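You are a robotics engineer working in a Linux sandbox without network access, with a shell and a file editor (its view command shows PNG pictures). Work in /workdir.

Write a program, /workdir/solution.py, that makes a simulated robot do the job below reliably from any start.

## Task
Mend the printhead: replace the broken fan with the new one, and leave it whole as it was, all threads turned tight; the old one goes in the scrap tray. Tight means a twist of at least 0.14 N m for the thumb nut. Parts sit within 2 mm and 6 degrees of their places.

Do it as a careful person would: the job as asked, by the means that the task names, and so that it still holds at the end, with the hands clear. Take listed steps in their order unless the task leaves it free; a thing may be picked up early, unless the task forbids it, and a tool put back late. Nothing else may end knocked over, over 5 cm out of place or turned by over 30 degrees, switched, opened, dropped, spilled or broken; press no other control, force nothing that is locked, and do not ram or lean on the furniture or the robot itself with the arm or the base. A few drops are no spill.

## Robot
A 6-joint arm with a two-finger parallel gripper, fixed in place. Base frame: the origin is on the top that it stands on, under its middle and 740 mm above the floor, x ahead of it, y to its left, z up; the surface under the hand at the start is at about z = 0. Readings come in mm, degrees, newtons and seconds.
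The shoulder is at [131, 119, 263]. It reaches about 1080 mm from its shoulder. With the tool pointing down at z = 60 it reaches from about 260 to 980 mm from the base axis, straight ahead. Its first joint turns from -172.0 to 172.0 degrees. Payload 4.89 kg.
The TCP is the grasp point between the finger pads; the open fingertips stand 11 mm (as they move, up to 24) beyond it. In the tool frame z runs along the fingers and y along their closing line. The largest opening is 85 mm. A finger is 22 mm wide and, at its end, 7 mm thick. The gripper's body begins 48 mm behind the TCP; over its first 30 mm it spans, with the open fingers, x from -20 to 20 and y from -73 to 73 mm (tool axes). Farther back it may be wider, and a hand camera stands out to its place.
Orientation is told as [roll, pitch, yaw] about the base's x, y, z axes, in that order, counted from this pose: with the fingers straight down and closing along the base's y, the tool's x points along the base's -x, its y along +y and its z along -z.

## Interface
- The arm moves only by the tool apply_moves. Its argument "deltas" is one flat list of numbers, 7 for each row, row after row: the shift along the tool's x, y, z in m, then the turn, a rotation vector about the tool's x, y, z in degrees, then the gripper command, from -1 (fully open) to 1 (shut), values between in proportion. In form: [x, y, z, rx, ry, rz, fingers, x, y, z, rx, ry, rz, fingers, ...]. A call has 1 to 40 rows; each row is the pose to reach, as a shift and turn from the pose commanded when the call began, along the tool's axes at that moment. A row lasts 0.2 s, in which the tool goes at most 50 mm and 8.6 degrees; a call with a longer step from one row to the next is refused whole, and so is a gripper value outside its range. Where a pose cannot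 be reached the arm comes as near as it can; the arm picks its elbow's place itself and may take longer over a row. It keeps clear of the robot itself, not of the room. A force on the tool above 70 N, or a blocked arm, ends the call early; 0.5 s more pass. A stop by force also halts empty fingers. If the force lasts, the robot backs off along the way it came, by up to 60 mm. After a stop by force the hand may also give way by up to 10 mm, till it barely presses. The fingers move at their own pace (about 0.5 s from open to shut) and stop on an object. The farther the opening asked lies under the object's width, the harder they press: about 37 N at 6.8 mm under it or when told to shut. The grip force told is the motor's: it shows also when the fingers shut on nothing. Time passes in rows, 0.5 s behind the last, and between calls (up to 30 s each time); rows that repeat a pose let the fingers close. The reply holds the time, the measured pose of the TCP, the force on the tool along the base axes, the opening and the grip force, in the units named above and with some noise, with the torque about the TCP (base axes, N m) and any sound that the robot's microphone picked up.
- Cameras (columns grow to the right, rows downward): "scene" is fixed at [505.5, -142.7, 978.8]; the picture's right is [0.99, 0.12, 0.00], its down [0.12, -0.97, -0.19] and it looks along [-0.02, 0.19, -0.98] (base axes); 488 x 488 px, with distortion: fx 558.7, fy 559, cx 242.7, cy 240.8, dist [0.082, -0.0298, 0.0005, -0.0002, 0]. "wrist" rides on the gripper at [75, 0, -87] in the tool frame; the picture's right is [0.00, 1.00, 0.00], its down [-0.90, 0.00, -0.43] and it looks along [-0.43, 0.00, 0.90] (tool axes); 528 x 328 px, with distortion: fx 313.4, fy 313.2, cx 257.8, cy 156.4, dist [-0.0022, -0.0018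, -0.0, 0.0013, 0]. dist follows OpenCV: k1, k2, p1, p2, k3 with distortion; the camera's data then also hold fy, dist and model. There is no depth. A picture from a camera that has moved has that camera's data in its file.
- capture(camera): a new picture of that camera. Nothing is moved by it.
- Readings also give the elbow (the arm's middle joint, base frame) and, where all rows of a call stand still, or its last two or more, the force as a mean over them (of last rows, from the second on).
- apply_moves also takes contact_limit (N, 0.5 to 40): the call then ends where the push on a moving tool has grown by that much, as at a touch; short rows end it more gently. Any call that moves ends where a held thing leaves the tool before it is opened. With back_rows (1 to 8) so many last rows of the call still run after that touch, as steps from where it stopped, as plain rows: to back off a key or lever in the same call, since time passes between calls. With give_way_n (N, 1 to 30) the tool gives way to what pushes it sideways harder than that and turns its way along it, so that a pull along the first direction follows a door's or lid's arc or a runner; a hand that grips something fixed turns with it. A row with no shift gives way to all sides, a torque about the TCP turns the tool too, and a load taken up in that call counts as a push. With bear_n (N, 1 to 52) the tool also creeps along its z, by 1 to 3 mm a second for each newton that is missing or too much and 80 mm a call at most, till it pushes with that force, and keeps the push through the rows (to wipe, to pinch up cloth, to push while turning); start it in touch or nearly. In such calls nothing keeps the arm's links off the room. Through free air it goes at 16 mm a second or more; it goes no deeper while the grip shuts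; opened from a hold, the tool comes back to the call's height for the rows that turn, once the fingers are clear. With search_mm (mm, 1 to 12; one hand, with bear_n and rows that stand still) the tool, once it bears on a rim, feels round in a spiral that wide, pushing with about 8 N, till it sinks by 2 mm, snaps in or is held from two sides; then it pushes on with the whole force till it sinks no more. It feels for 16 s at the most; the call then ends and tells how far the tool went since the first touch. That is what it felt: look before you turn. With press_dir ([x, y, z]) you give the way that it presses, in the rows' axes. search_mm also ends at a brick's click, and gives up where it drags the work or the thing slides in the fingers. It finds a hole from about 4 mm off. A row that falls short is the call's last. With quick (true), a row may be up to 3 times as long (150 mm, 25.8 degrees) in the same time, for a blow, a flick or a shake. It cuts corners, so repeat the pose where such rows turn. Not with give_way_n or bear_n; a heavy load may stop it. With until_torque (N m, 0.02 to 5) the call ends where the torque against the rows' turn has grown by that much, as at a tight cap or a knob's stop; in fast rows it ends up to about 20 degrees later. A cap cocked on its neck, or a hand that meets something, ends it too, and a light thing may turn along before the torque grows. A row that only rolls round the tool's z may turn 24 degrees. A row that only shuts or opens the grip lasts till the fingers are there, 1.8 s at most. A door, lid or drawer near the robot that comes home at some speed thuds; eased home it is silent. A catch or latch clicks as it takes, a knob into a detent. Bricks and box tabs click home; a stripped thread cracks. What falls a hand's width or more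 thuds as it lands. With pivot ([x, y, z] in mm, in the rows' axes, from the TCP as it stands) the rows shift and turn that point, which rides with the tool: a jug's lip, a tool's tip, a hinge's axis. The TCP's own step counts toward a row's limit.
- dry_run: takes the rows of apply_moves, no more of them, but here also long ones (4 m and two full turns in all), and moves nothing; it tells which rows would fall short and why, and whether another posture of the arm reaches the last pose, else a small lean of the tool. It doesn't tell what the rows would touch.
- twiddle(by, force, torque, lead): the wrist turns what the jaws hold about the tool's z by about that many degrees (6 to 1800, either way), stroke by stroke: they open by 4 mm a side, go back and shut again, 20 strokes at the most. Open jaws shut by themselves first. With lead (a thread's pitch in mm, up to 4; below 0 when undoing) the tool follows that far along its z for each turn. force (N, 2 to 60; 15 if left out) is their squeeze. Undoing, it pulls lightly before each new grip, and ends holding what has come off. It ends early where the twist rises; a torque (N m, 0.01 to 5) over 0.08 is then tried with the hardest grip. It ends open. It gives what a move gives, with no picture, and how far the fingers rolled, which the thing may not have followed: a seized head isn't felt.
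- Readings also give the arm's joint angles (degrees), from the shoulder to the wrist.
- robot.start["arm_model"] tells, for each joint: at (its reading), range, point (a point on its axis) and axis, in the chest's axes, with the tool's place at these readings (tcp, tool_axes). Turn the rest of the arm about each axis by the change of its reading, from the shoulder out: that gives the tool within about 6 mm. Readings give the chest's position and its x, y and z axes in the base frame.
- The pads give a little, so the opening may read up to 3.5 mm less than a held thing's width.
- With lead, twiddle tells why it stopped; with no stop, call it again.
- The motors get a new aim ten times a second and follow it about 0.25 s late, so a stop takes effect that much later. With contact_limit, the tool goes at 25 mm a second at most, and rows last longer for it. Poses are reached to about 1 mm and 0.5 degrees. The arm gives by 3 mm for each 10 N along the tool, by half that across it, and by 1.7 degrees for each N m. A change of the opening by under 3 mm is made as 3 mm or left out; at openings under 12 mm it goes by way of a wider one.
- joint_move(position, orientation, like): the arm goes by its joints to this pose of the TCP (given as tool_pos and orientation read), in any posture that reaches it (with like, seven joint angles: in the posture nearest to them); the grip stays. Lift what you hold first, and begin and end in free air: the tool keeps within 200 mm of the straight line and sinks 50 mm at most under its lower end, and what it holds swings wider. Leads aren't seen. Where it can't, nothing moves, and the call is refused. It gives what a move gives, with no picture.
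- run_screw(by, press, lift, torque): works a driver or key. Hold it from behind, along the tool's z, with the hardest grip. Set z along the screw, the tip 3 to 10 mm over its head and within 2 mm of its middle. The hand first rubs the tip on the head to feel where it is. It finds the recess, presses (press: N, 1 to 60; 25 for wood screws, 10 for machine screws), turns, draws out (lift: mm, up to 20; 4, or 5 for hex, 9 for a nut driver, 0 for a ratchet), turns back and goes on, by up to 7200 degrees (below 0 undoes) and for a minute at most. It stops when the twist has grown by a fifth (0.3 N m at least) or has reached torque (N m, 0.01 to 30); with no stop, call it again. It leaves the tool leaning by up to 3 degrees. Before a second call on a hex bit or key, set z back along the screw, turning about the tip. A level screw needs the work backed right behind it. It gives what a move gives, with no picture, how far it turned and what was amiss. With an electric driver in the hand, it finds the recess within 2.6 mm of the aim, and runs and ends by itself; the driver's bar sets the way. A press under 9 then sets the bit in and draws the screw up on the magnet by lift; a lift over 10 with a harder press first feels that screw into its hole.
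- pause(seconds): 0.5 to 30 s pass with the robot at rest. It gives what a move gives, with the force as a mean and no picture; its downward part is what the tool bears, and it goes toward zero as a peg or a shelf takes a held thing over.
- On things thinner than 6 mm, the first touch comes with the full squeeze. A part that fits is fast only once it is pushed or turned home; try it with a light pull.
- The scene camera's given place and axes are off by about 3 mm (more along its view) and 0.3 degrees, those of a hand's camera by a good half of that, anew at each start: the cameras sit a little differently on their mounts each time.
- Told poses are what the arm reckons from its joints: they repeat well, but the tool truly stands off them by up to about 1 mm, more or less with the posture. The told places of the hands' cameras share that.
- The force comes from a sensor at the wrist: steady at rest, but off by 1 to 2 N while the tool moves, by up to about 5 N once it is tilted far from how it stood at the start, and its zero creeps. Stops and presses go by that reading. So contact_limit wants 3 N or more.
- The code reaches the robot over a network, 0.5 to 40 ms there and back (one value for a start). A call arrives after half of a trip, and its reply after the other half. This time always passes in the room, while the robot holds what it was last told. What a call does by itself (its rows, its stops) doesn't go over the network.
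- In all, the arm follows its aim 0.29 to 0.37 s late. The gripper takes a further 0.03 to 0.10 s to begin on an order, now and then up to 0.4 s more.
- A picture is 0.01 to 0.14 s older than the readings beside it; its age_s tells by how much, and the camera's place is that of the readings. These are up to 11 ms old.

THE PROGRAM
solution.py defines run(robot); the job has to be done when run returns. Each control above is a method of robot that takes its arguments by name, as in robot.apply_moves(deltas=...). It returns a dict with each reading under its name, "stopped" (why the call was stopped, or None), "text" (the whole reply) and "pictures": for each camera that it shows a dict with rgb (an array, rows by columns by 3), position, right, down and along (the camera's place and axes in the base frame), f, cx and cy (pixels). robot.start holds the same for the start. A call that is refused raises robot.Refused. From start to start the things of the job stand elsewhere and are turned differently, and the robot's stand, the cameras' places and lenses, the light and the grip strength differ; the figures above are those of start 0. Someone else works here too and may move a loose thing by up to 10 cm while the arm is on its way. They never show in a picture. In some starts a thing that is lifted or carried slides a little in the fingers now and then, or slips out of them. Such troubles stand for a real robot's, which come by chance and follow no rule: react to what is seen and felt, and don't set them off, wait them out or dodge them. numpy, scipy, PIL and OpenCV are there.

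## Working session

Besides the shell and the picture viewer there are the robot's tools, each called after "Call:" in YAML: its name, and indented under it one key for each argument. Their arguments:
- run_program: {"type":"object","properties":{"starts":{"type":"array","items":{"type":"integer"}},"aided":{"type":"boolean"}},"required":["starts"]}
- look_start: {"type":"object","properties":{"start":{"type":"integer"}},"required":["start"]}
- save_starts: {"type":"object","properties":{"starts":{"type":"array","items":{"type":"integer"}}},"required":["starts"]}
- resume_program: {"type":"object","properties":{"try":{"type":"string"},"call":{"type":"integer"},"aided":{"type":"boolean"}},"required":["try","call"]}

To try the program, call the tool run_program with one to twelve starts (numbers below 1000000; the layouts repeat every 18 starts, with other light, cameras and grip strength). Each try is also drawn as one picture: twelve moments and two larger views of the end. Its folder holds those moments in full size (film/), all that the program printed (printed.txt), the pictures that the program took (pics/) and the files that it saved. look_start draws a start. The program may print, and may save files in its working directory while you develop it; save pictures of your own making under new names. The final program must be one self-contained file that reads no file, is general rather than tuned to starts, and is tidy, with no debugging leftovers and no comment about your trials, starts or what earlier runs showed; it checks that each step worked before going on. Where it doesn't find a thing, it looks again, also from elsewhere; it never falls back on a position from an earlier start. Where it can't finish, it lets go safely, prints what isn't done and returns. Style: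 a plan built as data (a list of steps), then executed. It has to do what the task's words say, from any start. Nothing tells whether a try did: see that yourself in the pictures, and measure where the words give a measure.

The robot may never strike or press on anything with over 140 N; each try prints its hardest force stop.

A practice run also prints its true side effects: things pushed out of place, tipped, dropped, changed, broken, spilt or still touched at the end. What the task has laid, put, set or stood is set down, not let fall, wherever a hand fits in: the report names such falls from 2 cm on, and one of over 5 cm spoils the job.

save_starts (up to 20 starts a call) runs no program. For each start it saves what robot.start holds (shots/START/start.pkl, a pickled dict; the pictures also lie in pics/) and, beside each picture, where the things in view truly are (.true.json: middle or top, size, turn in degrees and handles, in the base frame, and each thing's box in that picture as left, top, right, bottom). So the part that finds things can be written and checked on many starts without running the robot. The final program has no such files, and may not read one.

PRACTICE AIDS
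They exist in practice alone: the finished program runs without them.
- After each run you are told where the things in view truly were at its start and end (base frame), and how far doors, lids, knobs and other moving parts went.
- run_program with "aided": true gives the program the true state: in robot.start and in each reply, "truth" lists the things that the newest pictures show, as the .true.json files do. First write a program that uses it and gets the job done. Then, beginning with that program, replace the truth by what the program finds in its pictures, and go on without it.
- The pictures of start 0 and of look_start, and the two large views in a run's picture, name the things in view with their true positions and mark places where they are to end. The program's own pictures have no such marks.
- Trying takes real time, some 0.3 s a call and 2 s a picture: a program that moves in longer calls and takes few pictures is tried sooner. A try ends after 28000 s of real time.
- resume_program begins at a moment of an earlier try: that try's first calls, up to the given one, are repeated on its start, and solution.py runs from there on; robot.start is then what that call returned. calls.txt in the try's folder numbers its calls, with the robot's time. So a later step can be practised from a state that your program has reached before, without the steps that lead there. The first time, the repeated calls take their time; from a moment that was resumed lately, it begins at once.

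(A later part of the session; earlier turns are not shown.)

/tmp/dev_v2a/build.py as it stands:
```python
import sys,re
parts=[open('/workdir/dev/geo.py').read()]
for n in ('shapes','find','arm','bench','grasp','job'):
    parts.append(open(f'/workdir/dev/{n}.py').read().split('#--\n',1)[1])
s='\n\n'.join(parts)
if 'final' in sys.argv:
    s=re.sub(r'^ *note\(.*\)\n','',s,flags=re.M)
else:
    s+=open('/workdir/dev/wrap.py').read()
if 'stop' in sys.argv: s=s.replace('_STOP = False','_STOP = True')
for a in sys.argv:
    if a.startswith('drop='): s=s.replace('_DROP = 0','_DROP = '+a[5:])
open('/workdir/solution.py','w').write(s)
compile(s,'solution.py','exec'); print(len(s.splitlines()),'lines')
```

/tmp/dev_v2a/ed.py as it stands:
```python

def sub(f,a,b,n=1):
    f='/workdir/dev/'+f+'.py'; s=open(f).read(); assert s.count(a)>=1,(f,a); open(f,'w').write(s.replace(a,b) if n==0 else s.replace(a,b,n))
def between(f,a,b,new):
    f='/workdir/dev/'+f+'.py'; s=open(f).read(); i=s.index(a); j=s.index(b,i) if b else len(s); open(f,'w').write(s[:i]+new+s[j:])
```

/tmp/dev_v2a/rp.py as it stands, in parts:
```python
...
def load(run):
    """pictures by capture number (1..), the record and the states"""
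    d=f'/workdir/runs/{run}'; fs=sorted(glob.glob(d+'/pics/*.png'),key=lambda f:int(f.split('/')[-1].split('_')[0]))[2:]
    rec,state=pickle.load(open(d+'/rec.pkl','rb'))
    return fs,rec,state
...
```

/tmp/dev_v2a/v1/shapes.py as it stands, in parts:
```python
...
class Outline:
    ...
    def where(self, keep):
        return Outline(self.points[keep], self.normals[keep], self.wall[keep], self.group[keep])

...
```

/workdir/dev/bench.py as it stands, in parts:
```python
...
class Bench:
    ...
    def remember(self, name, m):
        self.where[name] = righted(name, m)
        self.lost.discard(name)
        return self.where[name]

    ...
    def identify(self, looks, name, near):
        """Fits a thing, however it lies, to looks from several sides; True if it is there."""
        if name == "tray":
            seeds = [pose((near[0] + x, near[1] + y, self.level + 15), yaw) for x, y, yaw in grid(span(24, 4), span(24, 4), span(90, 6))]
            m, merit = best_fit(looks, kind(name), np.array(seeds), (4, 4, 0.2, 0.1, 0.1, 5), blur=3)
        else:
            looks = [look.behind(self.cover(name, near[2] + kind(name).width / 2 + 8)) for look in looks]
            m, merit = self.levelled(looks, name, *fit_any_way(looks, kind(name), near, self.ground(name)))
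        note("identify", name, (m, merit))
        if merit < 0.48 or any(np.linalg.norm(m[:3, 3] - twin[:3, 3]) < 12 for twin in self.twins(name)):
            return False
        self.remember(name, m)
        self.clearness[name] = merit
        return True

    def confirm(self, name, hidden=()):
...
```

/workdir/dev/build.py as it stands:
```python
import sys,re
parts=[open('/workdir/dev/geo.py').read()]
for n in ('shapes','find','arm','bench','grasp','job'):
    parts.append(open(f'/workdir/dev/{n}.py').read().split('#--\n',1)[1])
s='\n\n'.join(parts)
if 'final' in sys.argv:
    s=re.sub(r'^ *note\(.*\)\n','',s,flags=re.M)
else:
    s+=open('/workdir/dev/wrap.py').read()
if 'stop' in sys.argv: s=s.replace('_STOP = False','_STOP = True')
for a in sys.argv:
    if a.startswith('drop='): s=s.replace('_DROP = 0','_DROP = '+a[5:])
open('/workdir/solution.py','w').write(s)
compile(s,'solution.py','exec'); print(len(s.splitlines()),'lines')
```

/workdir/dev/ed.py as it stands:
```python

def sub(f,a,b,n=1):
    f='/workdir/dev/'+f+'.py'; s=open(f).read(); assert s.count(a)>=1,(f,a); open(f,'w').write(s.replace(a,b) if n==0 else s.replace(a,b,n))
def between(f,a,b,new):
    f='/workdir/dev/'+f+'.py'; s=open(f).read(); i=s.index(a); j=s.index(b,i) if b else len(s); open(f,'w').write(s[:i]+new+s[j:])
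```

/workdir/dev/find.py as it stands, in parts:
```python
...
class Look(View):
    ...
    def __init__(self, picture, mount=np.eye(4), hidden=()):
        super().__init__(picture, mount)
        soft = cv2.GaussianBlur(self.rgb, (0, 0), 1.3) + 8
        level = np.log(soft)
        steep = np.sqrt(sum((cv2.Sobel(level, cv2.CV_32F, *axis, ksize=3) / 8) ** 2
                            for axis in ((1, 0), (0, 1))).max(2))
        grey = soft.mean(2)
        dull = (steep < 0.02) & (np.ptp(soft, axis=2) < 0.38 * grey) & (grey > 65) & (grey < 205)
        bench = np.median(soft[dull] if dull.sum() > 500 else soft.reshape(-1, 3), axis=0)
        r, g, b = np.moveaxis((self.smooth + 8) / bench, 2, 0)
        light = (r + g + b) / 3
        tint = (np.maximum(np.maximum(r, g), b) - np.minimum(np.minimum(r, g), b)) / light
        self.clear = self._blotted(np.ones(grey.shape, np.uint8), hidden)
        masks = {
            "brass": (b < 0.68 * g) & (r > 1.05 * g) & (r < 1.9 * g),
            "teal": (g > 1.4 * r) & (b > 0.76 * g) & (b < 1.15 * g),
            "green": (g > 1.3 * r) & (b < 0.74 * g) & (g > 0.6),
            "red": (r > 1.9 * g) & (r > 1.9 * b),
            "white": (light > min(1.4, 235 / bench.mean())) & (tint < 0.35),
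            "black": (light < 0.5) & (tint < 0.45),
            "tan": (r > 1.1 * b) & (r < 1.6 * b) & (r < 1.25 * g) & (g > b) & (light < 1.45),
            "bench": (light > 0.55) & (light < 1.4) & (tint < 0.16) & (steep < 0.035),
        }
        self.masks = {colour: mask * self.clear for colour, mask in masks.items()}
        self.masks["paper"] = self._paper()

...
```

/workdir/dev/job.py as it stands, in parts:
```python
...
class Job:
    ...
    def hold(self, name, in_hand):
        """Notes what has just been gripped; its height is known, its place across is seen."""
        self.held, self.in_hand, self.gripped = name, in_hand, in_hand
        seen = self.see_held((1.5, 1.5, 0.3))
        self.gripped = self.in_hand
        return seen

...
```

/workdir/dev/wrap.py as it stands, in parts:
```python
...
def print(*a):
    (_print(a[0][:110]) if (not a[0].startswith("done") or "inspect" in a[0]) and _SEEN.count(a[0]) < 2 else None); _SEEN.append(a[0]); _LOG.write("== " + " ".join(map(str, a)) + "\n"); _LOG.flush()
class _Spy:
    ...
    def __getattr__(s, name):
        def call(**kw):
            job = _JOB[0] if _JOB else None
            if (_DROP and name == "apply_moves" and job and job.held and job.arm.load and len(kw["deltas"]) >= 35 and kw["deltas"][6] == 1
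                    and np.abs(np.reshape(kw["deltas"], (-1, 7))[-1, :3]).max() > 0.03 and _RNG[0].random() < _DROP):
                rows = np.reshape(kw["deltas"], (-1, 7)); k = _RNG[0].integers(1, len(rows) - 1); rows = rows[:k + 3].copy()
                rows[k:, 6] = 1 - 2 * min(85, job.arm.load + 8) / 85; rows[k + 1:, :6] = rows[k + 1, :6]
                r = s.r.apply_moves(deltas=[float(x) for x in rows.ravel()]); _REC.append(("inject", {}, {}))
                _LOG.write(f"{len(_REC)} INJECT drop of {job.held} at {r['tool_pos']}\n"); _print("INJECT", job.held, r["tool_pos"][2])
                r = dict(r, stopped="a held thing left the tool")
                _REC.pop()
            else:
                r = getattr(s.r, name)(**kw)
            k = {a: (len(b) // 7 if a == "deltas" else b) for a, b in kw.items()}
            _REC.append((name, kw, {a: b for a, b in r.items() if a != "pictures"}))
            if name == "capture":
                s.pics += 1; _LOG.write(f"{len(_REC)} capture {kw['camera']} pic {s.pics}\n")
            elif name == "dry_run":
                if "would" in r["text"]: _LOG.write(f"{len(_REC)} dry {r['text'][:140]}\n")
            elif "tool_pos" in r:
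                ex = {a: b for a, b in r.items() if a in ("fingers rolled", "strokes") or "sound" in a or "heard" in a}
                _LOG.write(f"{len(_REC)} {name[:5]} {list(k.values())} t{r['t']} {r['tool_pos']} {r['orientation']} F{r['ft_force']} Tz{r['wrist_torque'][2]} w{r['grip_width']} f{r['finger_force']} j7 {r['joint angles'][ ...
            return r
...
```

```bash
cd /workdir/dev; cat > p1.py <<'E'
from ed import *
sub('find','(b < 0.74 * g) & (g > 0.6)','(b < 0.74 * g) & (g > 0.3)')
sub('bench','''        self.remember(name, m)
        self.clearness[name] = merit
        return True
''','''        false_alarm = np.linalg.norm(m[:3, 3] - self.where[name][:3, 3]) < 4
        self.clearness[name] = 0.7 * self.clearness.get(name, merit) if false_alarm else merit
        self.remember(name, m)
        return True
''')
sub('job','''        self.held, self.in_hand, self.gripped = name, in_hand, in_hand
''','''        self.held, self.in_hand, self.gripped = name, in_hand, in_hand
        self.bench.clearness.pop(name, None)
''')
E
python3 p1.py; cd ..; grep -n -E "^==|INJECT|# " runs/021_start19/trace.txt | sed -n '/INJECT drop of new fan/,$p' | sed -E 's/TRUE \[\(/T /; s/  +/ /g' | cut -c1-130 | grep -v -E "spot|grasp" | head -50; grep -B12 -A6 "does not come free" runs/021_start22/trace.txt | cut -c1-170
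```

```text
446:550 INJECT drop of new fan at [405.2, 146.7, 120.6]
448:== fit the new fan: the part slipped out of the fingers
462: # identify new fan [431.53 305.96 7.3 ] yaw 84.2 tilt 0.0 merit 0.79 T [432.0, 305.0, 8.0], 84.0, 0)]
468: # confirm new fan [431.65 306.07 7.45] yaw 84.1 tilt 0.0 merit 0.83 T [432.0, 305.0, 8.0], 84.0, 0)]
472: # held new fan [430.85 306.33 7.23] yaw 84.0 tilt 0.5 merit 0.68 [ 0.24 0.72 -18.81 -0.27 9.74 -0.15] T [431.0, 305.0, 8.0], 
475:593 INJECT drop of new fan at [379.8, 267.6, 62.2]
477:== fit the new fan: the part slipped out of the fingers
491: # identify new fan [387.56 276.79 7.15] yaw 84.1 tilt 0.0 merit 0.84 T [388.0, 276.0, 8.0], 84.0, 0)]
497: # confirm new fan [387.66 276.55 7.31] yaw 84.2 tilt 0.0 merit 0.93 T [388.0, 276.0, 8.0], 84.0, 0)]
501: # held new fan [387.44 277.59 7.18] yaw 84.2 tilt 0.3 merit 0.78 [ 0.03 0.77 -15.83 -0.28 -0.05 89.93] T [388.0, 277.0, 8.0],
503:630 INJECT drop of new fan at [405.0, 158.4, 119.7]
505:== fit the new fan: the part slipped out of the fingers
519: # identify new fan [405.38 224.49 7.25] yaw 63.9 tilt 179.6 merit 0.78 T [406.0, 224.0, 8.0], -130.0, 180)]
525: # confirm new fan [405.93 224.44 7.5 ] yaw -149.8 tilt 179.7 merit 0.88 T [406.0, 224.0, 8.0], -130.0, 180)]
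529: # held new fan [404.74 224.99 7.38] yaw -123.7 tilt 179.8 merit 0.86 [ -0.16 1.1 -22.02 179.81 0.12 -0.06] T [405.0, 224.0, 8
543: # held new fan [307.69 250.83 17.55] yaw -121.2 tilt 179.8 merit 0.83 [ -1.48 0.24 -21.96 179.52 0.01 -0.24] T [308.0, 250.0,
548: # confirm new fan [307.91 250.72 7.4 ] yaw -13.4 tilt 179.7 merit 0.96 T [308.0, 250.0, 8.0], 140.0, 180)]
553:== fit the new fan: the hand met something on its way down
558: # confirm new fan [308.02 250.54 7.49] yaw -112.0 tilt 179.7 merit 0.93 T [308.0, 250.0, 8.0], 140.0, 180)]
562: # held new fan [307.11 251.15 7.42] yaw 14.9 tilt 179.7 merit 0.84 [ 0.36 1.08 -15.78 127.49 -127.07 -0.53] T [307.0, 250.0, 
572: # held new fan [237.91 261.34 17.22] yaw -69.5 tilt 179.7 merit 0.83 [ -1. 0.66 -15.77 127. -126.9 -0.8 ] T [238.0, 260.0, 17
577: # confirm new fan [238.75 260.78 7.38] yaw 133.1 tilt 179.9 merit 0.95 TRUE []
582: # confirm new fan [239.06 260.64 7.45] yaw -104.6 tilt 179.6 merit 0.89 TRUE []
586: # held new fan [239.19 260.79 7.31] yaw -133.2 tilt 179.9 merit 0.76 [ -0.43 0.45 -25.08 -97.7 97.56 -45.4 ] T [239.0, 260.0,
596: # held new fan [538.54 210.93 35.35] yaw -99.3 tilt 89.8 merit 0.71 [ -1.06 0.63 -24.59 -97.1 97.25 -45.23] T [539.0, 210.0, 
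601: # confirm new fan [539.15 210.81 24.59] yaw -99.6 tilt 89.9 merit 0.69 T [539.0, 210.0, 25.0], 80.0, 90)]
606: # confirm new fan [539.39 210.38 24.76] yaw -99.7 tilt 90.4 merit 0.79 T [539.0, 210.0, 25.0], 80.0, 90)]
611: # held new fan [539.12 211.18 24.88] yaw -99.5 tilt 90.4 merit 0.91 [ -0.16 0.95 -23.28 -31.38 30.81 -86.15] T [539.0, 211.0,
614:771 INJECT drop of new fan at [530.4, 219.8, 74.4]
616:== fit the new fan: the part slipped out of the fingers
630: # identify new fan [512.09 222.05 12.83] yaw -10.4 tilt 11.2 merit 0.83 T [513.0, 221.0, 13.0], 80.0, 11)]
637: # confirm new fan [512.3 222.25 12.65] yaw -10.4 tilt 11.1 merit 0.85 T [513.0, 221.0, 13.0], 80.0, 11)]
641: # held new fan [511.97 221.83 13.16] yaw -10.0 tilt 11.7 merit 0.78 [ -0.57 0.36 -16.63 0.44 0.56 -89.72] T [512.0, 221.0, 13
645: # held new fan [408.21 131.86 105.38] yaw -90.2 tilt 0.4 merit 0.78 [ -2.09 1. -16.61 0.31 0.43 -89.7 ] T [409.0, 131.0, 106.
652: # held new fan [409.53 131.29 100.98] yaw -89.7 tilt 0.1 merit 0.78 [ -2.1 0.84 -16.71 0.44 0.41 -89.68] T [410.0, 131.0, 101
659: # held new fan [409.83 131.35 101.17] yaw -89.7 tilt 0.5 merit 0.81 [ -1.88 0.84 -16.84 0.33 0.53 -89.69] T [410.0, 131.0, 10
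666: # held new fan [409.58 130.52 102.08] yaw -90.3 tilt 0.1 merit 0.79 [ -1.66 0.75 -16.61 0.32 0.38 -89.8 ] T [410.0, 130.0, 10
667:829 INJECT drop of new fan at [411.8, 130.2, 72.7]
669:== fit the new fan: the part slipped out of the fingers
683: # identify new fan [409.76 130.88 53.35] yaw 90.1 tilt 0.5 merit 0.75 T [410.0, 130.0, 54.0], 0.0, 0)]
684:== done: fit the new fan
690: # confirm duct [459.92 -19.82 6.87] yaw -0.1 tilt 0.0 merit 0.97 T [470.0, -20.0, 7.0], 0.0, 0)]
694: # held duct [460.07 -19.38 6.61] yaw -0.3 tilt 0.1 merit 0.95 [ -0.09 1.08 -16.29 0.13 0.15 0.14] T [470.0, -20.0, 7.0], 0.0,
698: # held duct [409.69 131.14 104.38] yaw 0.3 tilt 0.2 merit 0.85 [ 0.5 0.97 -16.12 0.31 0.03 0.16] T [419.0, 130.0, 105.0], 0.0
705: # held duct [409.62 131.21 100.17] yaw -0.3 tilt 0.6 merit 0.85 [ 0.47 1.17 -15.82 0.17 0.15 0.07] T [419.0, 130.0, 100.0], 0
712: # held duct [409.29 131.08 100.73] yaw 0.2 tilt 0.4 merit 0.86 [ 0.25 1.16 -15.76 0.19 0.09 0.08] T [419.0, 130.0, 101.0], 0.
715: # held duct [409.59 130.91 67.75] yaw 0.2 tilt 0.4 merit 0.84 [ 0.38 0.89 -16.25 0.26 0.05 0.1 ] T [419.0, 130.0, 68.0], 0.0,
716: # threading -0.05 [ 0.13 0.21 -0.05 -0.04 -0.35 0.21] [ 0.1 -0.3 0.4]
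720: # confirm duct [409.22 130.97 68.1 ] yaw 0.1 tilt 0.4 merit 0.93 T [419.0, 130.0, 68.0], 0.0, 0)]
721:== done: fit the duct
   # confirm duct [399.48 -69.38  27.02] yaw 43.8 tilt 89.8 merit 0.95 TRUE [([399.0, -70.0, 37.0], 43.0, 90)]
446 apply [9, 7] t761.3 [399.6, -68.6, 43.2] [0.0, -0.1, 43.9] F[-0.7, -0.4, 0.5] Tz0.0 w68.4 f0.0 j7 -78.1  
447 apply [2] t762.4 [399.0, -69.1, 43.0] [-0.1, 0.4, 43.4] F[-0.4, -0.6, 0.2] Tz0.0 w68.4 f0.1 j7 -77.4  
448 apply [3] t763.8 [399.3, -69.2, 43.2] [-0.1, 0.4, 43.4] F[1.6, -1.1, 3.4] Tz0.0 w54.0 f31.9 j7 -77.4  
449 capture wrist pic 72
   # held duct [398.93 -68.77  27.54] yaw 43.7 tilt 89.9 merit 0.89 [  0.14   0.59 -15.66   0.23 -90.32   0.15] TRUE [([399.0, -69.0, 37.0], -59.0, 90)]
450 apply [2, 14] t764.9 [399.4, -69.2, 43.3] [-0.1, 0.4, 43.4] F[-0.7, -0.3, 0.3] Tz0.01 w54.0 f31.4 j7 -77.4  stopped in row 1: the force on the tool changed by as much
451 apply [1, 6] t765.7 [399.5, -69.2, 43.3] [-0.1, 0.4, 43.4] F[-0.2, -0.1, 0.3] Tz0.01 w54.0 f31.2 j7 -77.4  
452 apply [2] t767.0 [399.3, -69.1, 42.5] [-0.1, 0.4, 43.4] F[0.1, -0.3, 0.6] Tz0.0 w68.0 f0.1 j7 -77.4  
453 apply [6] t768.8 [399.0, -69.3, 82.4] [-0.1, 0.4, 43.4] F[-0.4, -0.5, 0.3] Tz-0.02 w68.0 f0.1 j7 -77.4  
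454 capture wrist pic 73
   # confirm duct [399.26 -68.79  27.1 ] yaw 43.7 tilt 89.8 merit 0.95 TRUE [([399.0, -69.0, 37.0], 43.0, 90)]
== fit the duct: the duct does not come free
   # grasp duct [18.32  0.   15.38  0.   50.    0.  ] 54 9.13 9.80 TRUE [([399.0, -69.0, 37.0], 43.0, 90)]
457 apply [14] t772.6 [372.1, -94.6, 109.0] [-0.6, -39.6, 44.0] F[-0.8, -1.8, 1.2] Tz0.08 w68.0 f0.1 j7 -123.6  
458 apply [10, 6] t775.3 [371.6, -95.2, 72.2] [0.4, -40.1, 43.5] F[-0.4, -1.9, 1.5] Tz0.13 w68.0 f0.1 j7 -124.0  
459 capture wrist pic 74
   # confirm duct [397.98 -69.31  26.75] yaw 43.8 tilt 90.4 merit 0.95 TRUE [([399.0, -69.0, 37.0], 43.0, 90)]
460 apply [9, 7] t778.0 [386.2, -80.3, 45.6] [-0.2, -40.1, 44.0] F[-1.1, -2.1, 0.8] Tz0.09 w68.0 f0.1 j7 -119.5  
```

```bash
cd /workdir; sed -i 's/_print("INJECT", job.held, r\["tool_pos"\]\[2\])/None/; s/if (not a\[0\].startswith("done") or "inspect" in a\[0\])/if (not a[0].startswith("done") and "slipped" not in a[0] or "inspect" in a[0])/' dev/wrap.py; python3 dev/build.py drop=0.25
```

```text
1791 lines
```

Call:
run_program:
  starts: [28,27,30,31,32,33,34,35,18]
  aided: true

```text
start 28: the program ran to its end; ended at 1226 s after 655 calls; force stops 0; side effects: none; picture: runs/022_start28/film.png
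truly, at the start (base frame, mm): new fan middle [197.0, 811.0, 8.0], turned 66.0 degrees; fan duct middle [180.0, 680.0, 68.0], turned -90.0 degrees; fan guard middle [180.0, 690.0, 79.0], turned -90.0 degrees; thumb nut middle [200.0, 670.0, 91.0], turned -90.0 degrees; thumb nut middle [160.0, 710.0, 91.0], turned -90.0 degrees; broken fan middle [180.0, 690.0, 54.0], turned -90.0 degrees; scrap tray top [185.0, 430.0, 4.0], turned -90.0 degrees
truly, at the end (base frame, mm): new fan middle [180.0, 690.0, 53.0], turned -180.0 degrees; fan duct middle [180.0, 681.0, 68.0], turned -90.0 degrees; fan guard middle [180.0, 690.0, 79.0], turned -90.0 degrees; thumb nut middle [200.0, 670.0, 91.0], turned -80.0 degrees; thumb nut middle [160.0, 710.0, 91.0], turned -60.0 degrees; broken fan middle [184.0, 433.0, 12.0], turned -91.0 degrees; scrap tray top [185.0, 430.0, 4.0], turned -90.0 degrees; scrap tray middle [185.0, 430.0, 15.0], turned -90.0 degrees; leaflet middle [496.0, 594.0, 133.0], turned -82.0 degrees
done: inspect the printhead

start 27: the program ran to its end; ended at 1372 s after 739 calls; force stops 0; side effects: none; picture: runs/022_start27/film.png
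truly, at the start (base frame, mm): new fan middle [547.0, -369.0, 8.0], turned -9.0 degrees; fan duct middle [424.0, -311.0, 68.0], turned -45.0 degrees; fan guard middle [417.0, -304.0, 79.0], turned -45.0 degrees; thumb nut middle [445.0, -304.0, 91.0], turned -45.0 degrees; thumb nut middle [389.0, -304.0, 91.0], turned -45.0 degrees; broken fan middle [417.0, -304.0, 54.0], turned -45.0 degrees; scrap tray top [605.0, -484.0, 4.0], turned -45.0 degrees
truly, at the end (base frame, mm): new fan middle [418.0, -304.0, 53.0], turned -45.0 degrees; fan duct middle [424.0, -311.0, 68.0], turned -45.0 degrees; fan guard middle [417.0, -304.0, 79.0], turned 135.0 degrees; thumb nut middle [445.0, -304.0, 91.0], turned 87.0 degrees; thumb nut middle [389.0, -304.0, 91.0], turned -21.0 degrees; broken fan middle [592.0, -474.0, 12.0], turned -46.0 degrees; scrap tray top [605.0, -484.0, 4.0], turned -45.0 degrees; leaflet middle [586.0, -76.0, 133.0], turned -40.0 degrees; scrap tray middle [605.0, -484.0, 15.0], turned -45.0 degrees
done: inspect the printhead

start 30: the program ran to its end; ended at 1158 s after 500 calls; force stops 0; side effects: none; picture: runs/022_start30/film.png
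truly, at the start (base frame, mm): new fan middle [67.0, 725.0, 8.0], turned -50.0 degrees; fan duct middle [180.0, 780.0, 68.0], turned -90.0 degrees; fan guard middle [180.0, 790.0, 79.0], turned -90.0 degrees; thumb nut middle [200.0, 770.0, 91.0], turned -90.0 degrees; thumb nut middle [160.0, 810.0, 91.0], turned -90.0 degrees; broken fan middle [180.0, 790.0, 54.0], turned -90.0 degrees; scrap tray top [185.0, 530.0, 4.0], turned -90.0 degrees
truly, at the end (base frame, mm): new fan middle [180.0, 790.0, 53.0], turned 0.0 degrees; fan duct middle [180.0, 781.0, 68.0], turned -90.0 degrees; fan guard middle [180.0, 790.0, 79.0], turned -90.0 degrees; thumb nut middle [200.0, 770.0, 91.0], turned -53.0 degrees; thumb nut middle [160.0, 810.0, 91.0], turned -49.0 degrees; broken fan middle [185.0, 531.0, 12.0], turned 0.0 degrees; scrap tray top [185.0, 530.0, 4.0], turned -90.0 degrees; leaflet middle [475.0, 788.0, 133.0], turned -93.0 degrees; scrap tray middle [185.0, 530.0, 15.0], turned -90.0 degrees
fit the guard: the guard is not where it was
done: inspect the printhead

start 31: the program ran to its end; ended at 1050 s after 419 calls; force stops 0; side effects: none; picture: runs/022_start31/film.png
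truly, at the start (base frame, mm): new fan middle [37.0, 780.0, 8.0], turned -125.0 degrees; fan duct middle [180.0, 781.0, 68.0], turned -90.0 degrees; fan guard middle [180.0, 790.0, 79.0], turned -90.0 degrees; thumb nut middle [200.0, 770.0, 91.0], turned -90.0 degrees; thumb nut middle [160.0, 810.0, 91.0], turned -90.0 degrees; broken fan middle [180.0, 790.0, 54.0], turned -90.0 degrees; scrap tray top [186.0, 556.0, 4.0], turned 69.0 degrees
truly, at the end (base frame, mm): new fan middle [180.0, 790.0, 53.0], turned -90.0 degrees; fan duct middle [180.0, 781.0, 68.0], turned -91.0 degrees; fan guard middle [180.0, 790.0, 79.0], turned -90.0 degrees; thumb nut middle [200.0, 770.0, 91.0], turned -56.0 degrees; thumb nut middle [160.0, 810.0, 91.0], turned 17.0 degrees; broken fan middle [186.0, 556.0, 12.0], turned -111.0 degrees; scrap tray top [186.0, 556.0, 4.0], turned 69.0 degrees; leaflet middle [423.0, 803.0, 133.0], turned -87.0 degrees; scrap tray middle [186.0, 556.0, 15.0], turned 69.0 degrees
done: inspect the printhead

start 32: the program ran to its end; ended at 1231 s after 608 calls; force stops 0; side effects: none; picture: runs/022_start32/film.png
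truly, at the start (base frame, mm): new fan middle [530.0, -29.0, 8.0], turned -150.0 degrees; fan duct middle [470.0, 80.0, 68.0], turned 0.0 degrees; fan guard middle [460.0, 80.0, 79.0], turned 0.0 degrees; thumb nut middle [480.0, 100.0, 91.0], turned 0.0 degrees; thumb nut middle [440.0, 60.0, 91.0], turned 0.0 degrees; broken fan middle [460.0, 80.0, 54.0], turned 0.0 degrees; scrap tray top [720.0, 85.0, 4.0], turned 0.0 degrees
truly, at the end (base frame, mm): new fan middle [460.0, 80.0, 53.0], turned -90.0 degrees; fan duct middle [470.0, 80.0, 68.0], turned 0.0 degrees; fan guard middle [460.0, 80.0, 79.0], turned 0.0 degrees; thumb nut middle [480.0, 100.0, 91.0], turned 29.0 degrees; thumb nut middle [440.0, 60.0, 91.0], turned -138.0 degrees; broken fan middle [721.0, 85.0, 12.0], turned 0.0 degrees; scrap tray top [720.0, 85.0, 4.0], turned 0.0 degrees; leaflet middle [455.0, 327.0, 133.0], turned 19.0 degrees; scrap tray middle [720.0, 85.0, 15.0], turned 0.0 degrees
done: inspect the printhead

start 33: the program ran to its end; ended at 1174 s after 516 calls; force stops 0; side effects: none; picture: runs/022_start33/film.png
truly, at the start (base frame, mm): new fan middle [232.0, 647.0, 8.0], turned 93.0 degrees; fan duct middle [180.0, 780.0, 68.0], turned -90.0 degrees; fan guard middle [180.0, 790.0, 79.0], turned -90.0 degrees; thumb nut middle [200.0, 770.0, 91.0], turned -90.0 degrees; thumb nut middle [160.0, 810.0, 91.0], turned -90.0 degrees; broken fan middle [180.0, 790.0, 54.0], turned -90.0 degrees; scrap tray top [185.0, 530.0, 4.0], turned -90.0 degrees; scrap tray middle [185.0, 530.0, 15.0], turned -90.0 degrees; stepper driver middle [145.0, 176.0, 18.0], turned -90.0 degrees; stepper driver middle [195.0, 176.0, 18.0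], turned -90.0 degrees
truly, at the end (base frame, mm): new fan middle [180.0, 790.0, 53.0], turned 90.0 degrees; fan duct middle [180.0, 781.0, 68.0], turned -90.0 degrees; fan guard middle [180.0, 790.0, 79.0], turned -90.0 degrees; thumb nut middle [200.0, 770.0, 91.0], turned -60.0 degrees; thumb nut middle [160.0, 810.0, 91.0], turned 79.0 degrees; broken fan middle [184.0, 530.0, 12.0], turned -90.0 degrees; scrap tray top [185.0, 530.0, 4.0], turned -90.0 degrees; scrap tray middle [185.0, 530.0, 15.0], turned -90.0 degrees; leaflet middle [514.0, 742.0, 133.0], turned -91.0 degrees
done: inspect the printhead

start 34: the program ran to its end; ended at 1321 s after 674 calls; force stops 0; side effects: none; picture: runs/022_start34/film.png
truly, at the start (base frame, mm): new fan middle [442.0, 214.0, 8.0], turned 61.0 degrees; fan duct middle [520.0, 80.0, 68.0], turned 0.0 degrees; fan guard middle [510.0, 80.0, 79.0], turned 0.0 degrees; thumb nut middle [530.0, 100.0, 91.0], turned 0.0 degrees; thumb nut middle [490.0, 60.0, 91.0], turned 0.0 degrees; broken fan middle [510.0, 80.0, 54.0], turned 0.0 degrees; scrap tray top [770.0, 85.0, 4.0], turned 0.0 degrees; scrap tray middle [770.0, 85.0, 15.0], turned 0.0 degrees
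truly, at the end (base frame, mm): new fan middle [510.0, 80.0, 53.0], turned 0.0 degrees; fan duct middle [519.0, 80.0, 68.0], turned 0.0 degrees; fan guard middle [510.0, 80.0, 79.0], turned 0.0 degrees; thumb nut middle [530.0, 100.0, 91.0], turned 148.0 degrees; thumb nut middle [490.0, 60.0, 91.0], turned 35.0 degrees; broken fan middle [770.0, 84.0, 12.0], turned 0.0 degrees; scrap tray top [770.0, 85.0, 4.0], turned 0.0 degrees; scrap tray middle [770.0, 85.0, 15.0], turned 0.0 degrees; leaflet middle [603.0, 389.0, 133.0], turned 0.0 degrees
done: inspect the printhead

start 35: the program ran to its end; ended at 1113 s after 561 calls; force stops 0; side effects: none; picture: runs/022_start35/film.png
truly, at the start (base frame, mm): new fan middle [96.0, -481.0, 8.0], turned 154.0 degrees; fan duct middle [180.0, -419.0, 68.0], turned -90.0 degrees; fan guard middle [180.0, -410.0, 79.0], turned -90.0 degrees; thumb nut middle [200.0, -430.0, 91.0], turned -90.0 degrees; thumb nut middle [160.0, -390.0, 91.0], turned -90.0 degrees; broken fan middle [180.0, -410.0, 54.0], turned -90.0 degrees; scrap tray top [274.0, -517.0, 4.0], turned 30.0 degrees; leaflet middle [495.0, -481.0, 133.0], turned -92.0 degrees; scrap tray middle [274.0, -517.0, 15.0], turned 30.0 degrees
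truly, at the end (base frame, mm): new fan middle [180.0, -410.0, 53.0], turned -180.0 degrees; fan duct middle [180.0, -420.0, 68.0], turned -90.0 degrees; fan guard middle [180.0, -410.0, 79.0], turned -89.0 degrees; thumb nut middle [200.0, -430.0, 91.0], turned 24.0 degrees; thumb nut middle [160.0, -390.0, 91.0], turned -68.0 degrees; broken fan middle [274.0, -517.0, 12.0], turned -60.0 degrees; scrap tray top [274.0, -517.0, 4.0], turned 30.0 degrees; scrap tray middle [274.0, -517.0, 15.0], turned 30.0 degrees; leaflet middle [495.0, -481.0, 133.0], turned -92.0 degrees
done: inspect the printhead

start 18: the program ran to its end; ended at 1462 s after 941 calls; force stops 0; side effects: none; picture: runs/022_start18/film.png
truly, at the start (base frame, mm): new fan middle [582.0, 179.0, 8.0], turned -107.0 degrees; fan duct middle [470.0, 130.0, 68.0], turned 0.0 degrees; fan guard middle [460.0, 130.0, 79.0], turned 0.0 degrees; thumb nut middle [480.0, 150.0, 91.0], turned 0.0 degrees; thumb nut middle [440.0, 110.0, 91.0], turned 0.0 degrees; broken fan middle [460.0, 130.0, 54.0], turned 0.0 degrees; scrap tray top [644.0, 32.0, 4.0], turned 138.0 degrees; scrap tray middle [644.0, 32.0, 15.0], turned 138.0 degrees
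truly, at the end (base frame, mm): new fan middle [460.0, 130.0, 53.0], turned -90.0 degrees; fan duct middle [470.0, 130.0, 68.0], turned 0.0 degrees; fan guard middle [460.0, 130.0, 79.0], turned 0.0 degrees; thumb nut middle [480.0, 150.0, 91.0], turned 18.0 degrees; thumb nut middle [440.0, 110.0, 91.0], turned 45.0 degrees; broken fan middle [645.0, 32.0, 12.0], turned -42.0 degrees; scrap tray top [644.0, 32.0, 4.0], turned 139.0 degrees; leaflet middle [384.0, 369.0, 133.0], turned 9.0 degrees; scrap tray middle [644.0, 32.0, 15.0], turned 139.0 degrees
take the duct off: the fingers did not get hold of the duct
done: inspect the printhead
```

```bash
cd /workdir/dev; cat > b.py <<'E'
import pickle,glob,sys
for d in sorted(glob.glob('/workdir/runs/'+sys.argv[1]+'_*')):
    try: rec,st=pickle.load(open(d+'/rec.pkl','rb'))
    except Exception: continue
    G=[x for r in rec for x in r[2].get('truth',[]) if x['name']=='fan guard' and 'centre' in x]
    tr=open(d+'/trace.txt').read()
    print(d[-11:],G[0]['yaw'],G[-1]['yaw'],G[-1]['tilt'],'identify guard' in tr,end=' | ')
E
python3 b.py '01[4-6]'; echo; cat ../shots/0/pics/*wrist*.true.json 2>/dev/null | head -c 1500; ls ../shots/0 ../shots/0/pics
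```

```text
/014_start1 0.0 0.0 0 False | /014_start2 -90.0 -90.0 0 False | /014_start3 -90.0 -90.0 0 False | /014_start7 -45.0 -45.0 0 False | /015_start0 0.0 0.0 0 False | 015_start10 -90.0 -90.0 0 False | /015_start2 -90.0 -90.0 0 False | /015_start4 0.0 0.0 0 False | /015_start5 -90.0 -90.0 0 False | /015_start6 -45.0 -45.0 0 False | /015_start8 0.0 0.0 0 True | /015_start9 -45.0 -45.0 0 False | 016_start11 -45.0 -45.0 0 False | 016_start12 -90.0 -90.0 0 False | 016_start13 -90.0 -90.0 0 False | 016_start14 0.0 0.0 0 False | 016_start15 -90.0 -90.0 0 False | 016_start16 0.0 0.0 0 False | 016_start17 -90.0 -90.0 0 False | /016_start2 -90.0 -90.0 0 False | /016_start4 0.0 0.0 0 False | /016_start5 -90.0 -90.0 0 False | 
{"time_s": 0.0, "things": [{"name": "new fan", "centre": [582.0, 179.0, 8.0], "size": [50.0, 50.0, 15.0], "yaw": -107.0, "tilt": 0, "foot_top_z": [0.0, 15.0], "box": [426, 148, 483, 193]}, {"name": "fan duct", "centre": [470.0, 130.0, 68.0], "size": [73.0, 54.0, 14.0], "yaw": 0.0, "tilt": 0, "foot_top_z": [61.0, 75.0], "box": [435, 61, 513, 132]}, {"name": "fan guard", "centre": [460.0, 130.0, 79.0], "size": [50.0, 50.0, 9.0], "yaw": 0.0, "tilt": 0, "foot_top_z": [75.0, 84.0], "box": [445, 67, 516, 120]}, {"name": "thumb nut", "centre": [480.0, 150.0, 91.0], "size": [22.0, 22.0, 15.0], "yaw": 0.0, "tilt": 0, "foot_top_z": [84.0, 99.0], "box": [487, 106, 520, 132]}, {"name": "thumb nut", "centre": [440.0, 110.0, 91.0], "size": [22.0, 22.0, 15.0], "yaw": 0.0, "tilt": 0, "foot_top_z": [84.0, 99.0], "box": [457, 62, 491, 90]}, {"name": "broken fan", "centre": [460.0, 130.0, 54.0], "size": [50.0, 50.0, 15.0], "yaw": 0.0, "tilt": 0, "foot_top_z": [46.0, 61.0], "box": [430, 61, 482, 111]}, {"name": "scrap tray", "top": [644.0, 32.0, 4.0], "size": [98.0, 108.0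], "yaw": 138.0}, {"name": "scrap tray", "centre": [644.0, 32.0, 15.0], "size": [110.0, 120.0, 30.0], "yaw": 138.0, "tilt": 0, "foot_top_z": [0.0, 30.0], "box": [281, 156, 401, 263]}]}../shots/0:
pics
start.pkl

../shots/0/pics:
000_scene.json
000_scene.png
000_scene.true.json
000_wrist.json
000_wrist.png
000_wrist.true.json
```

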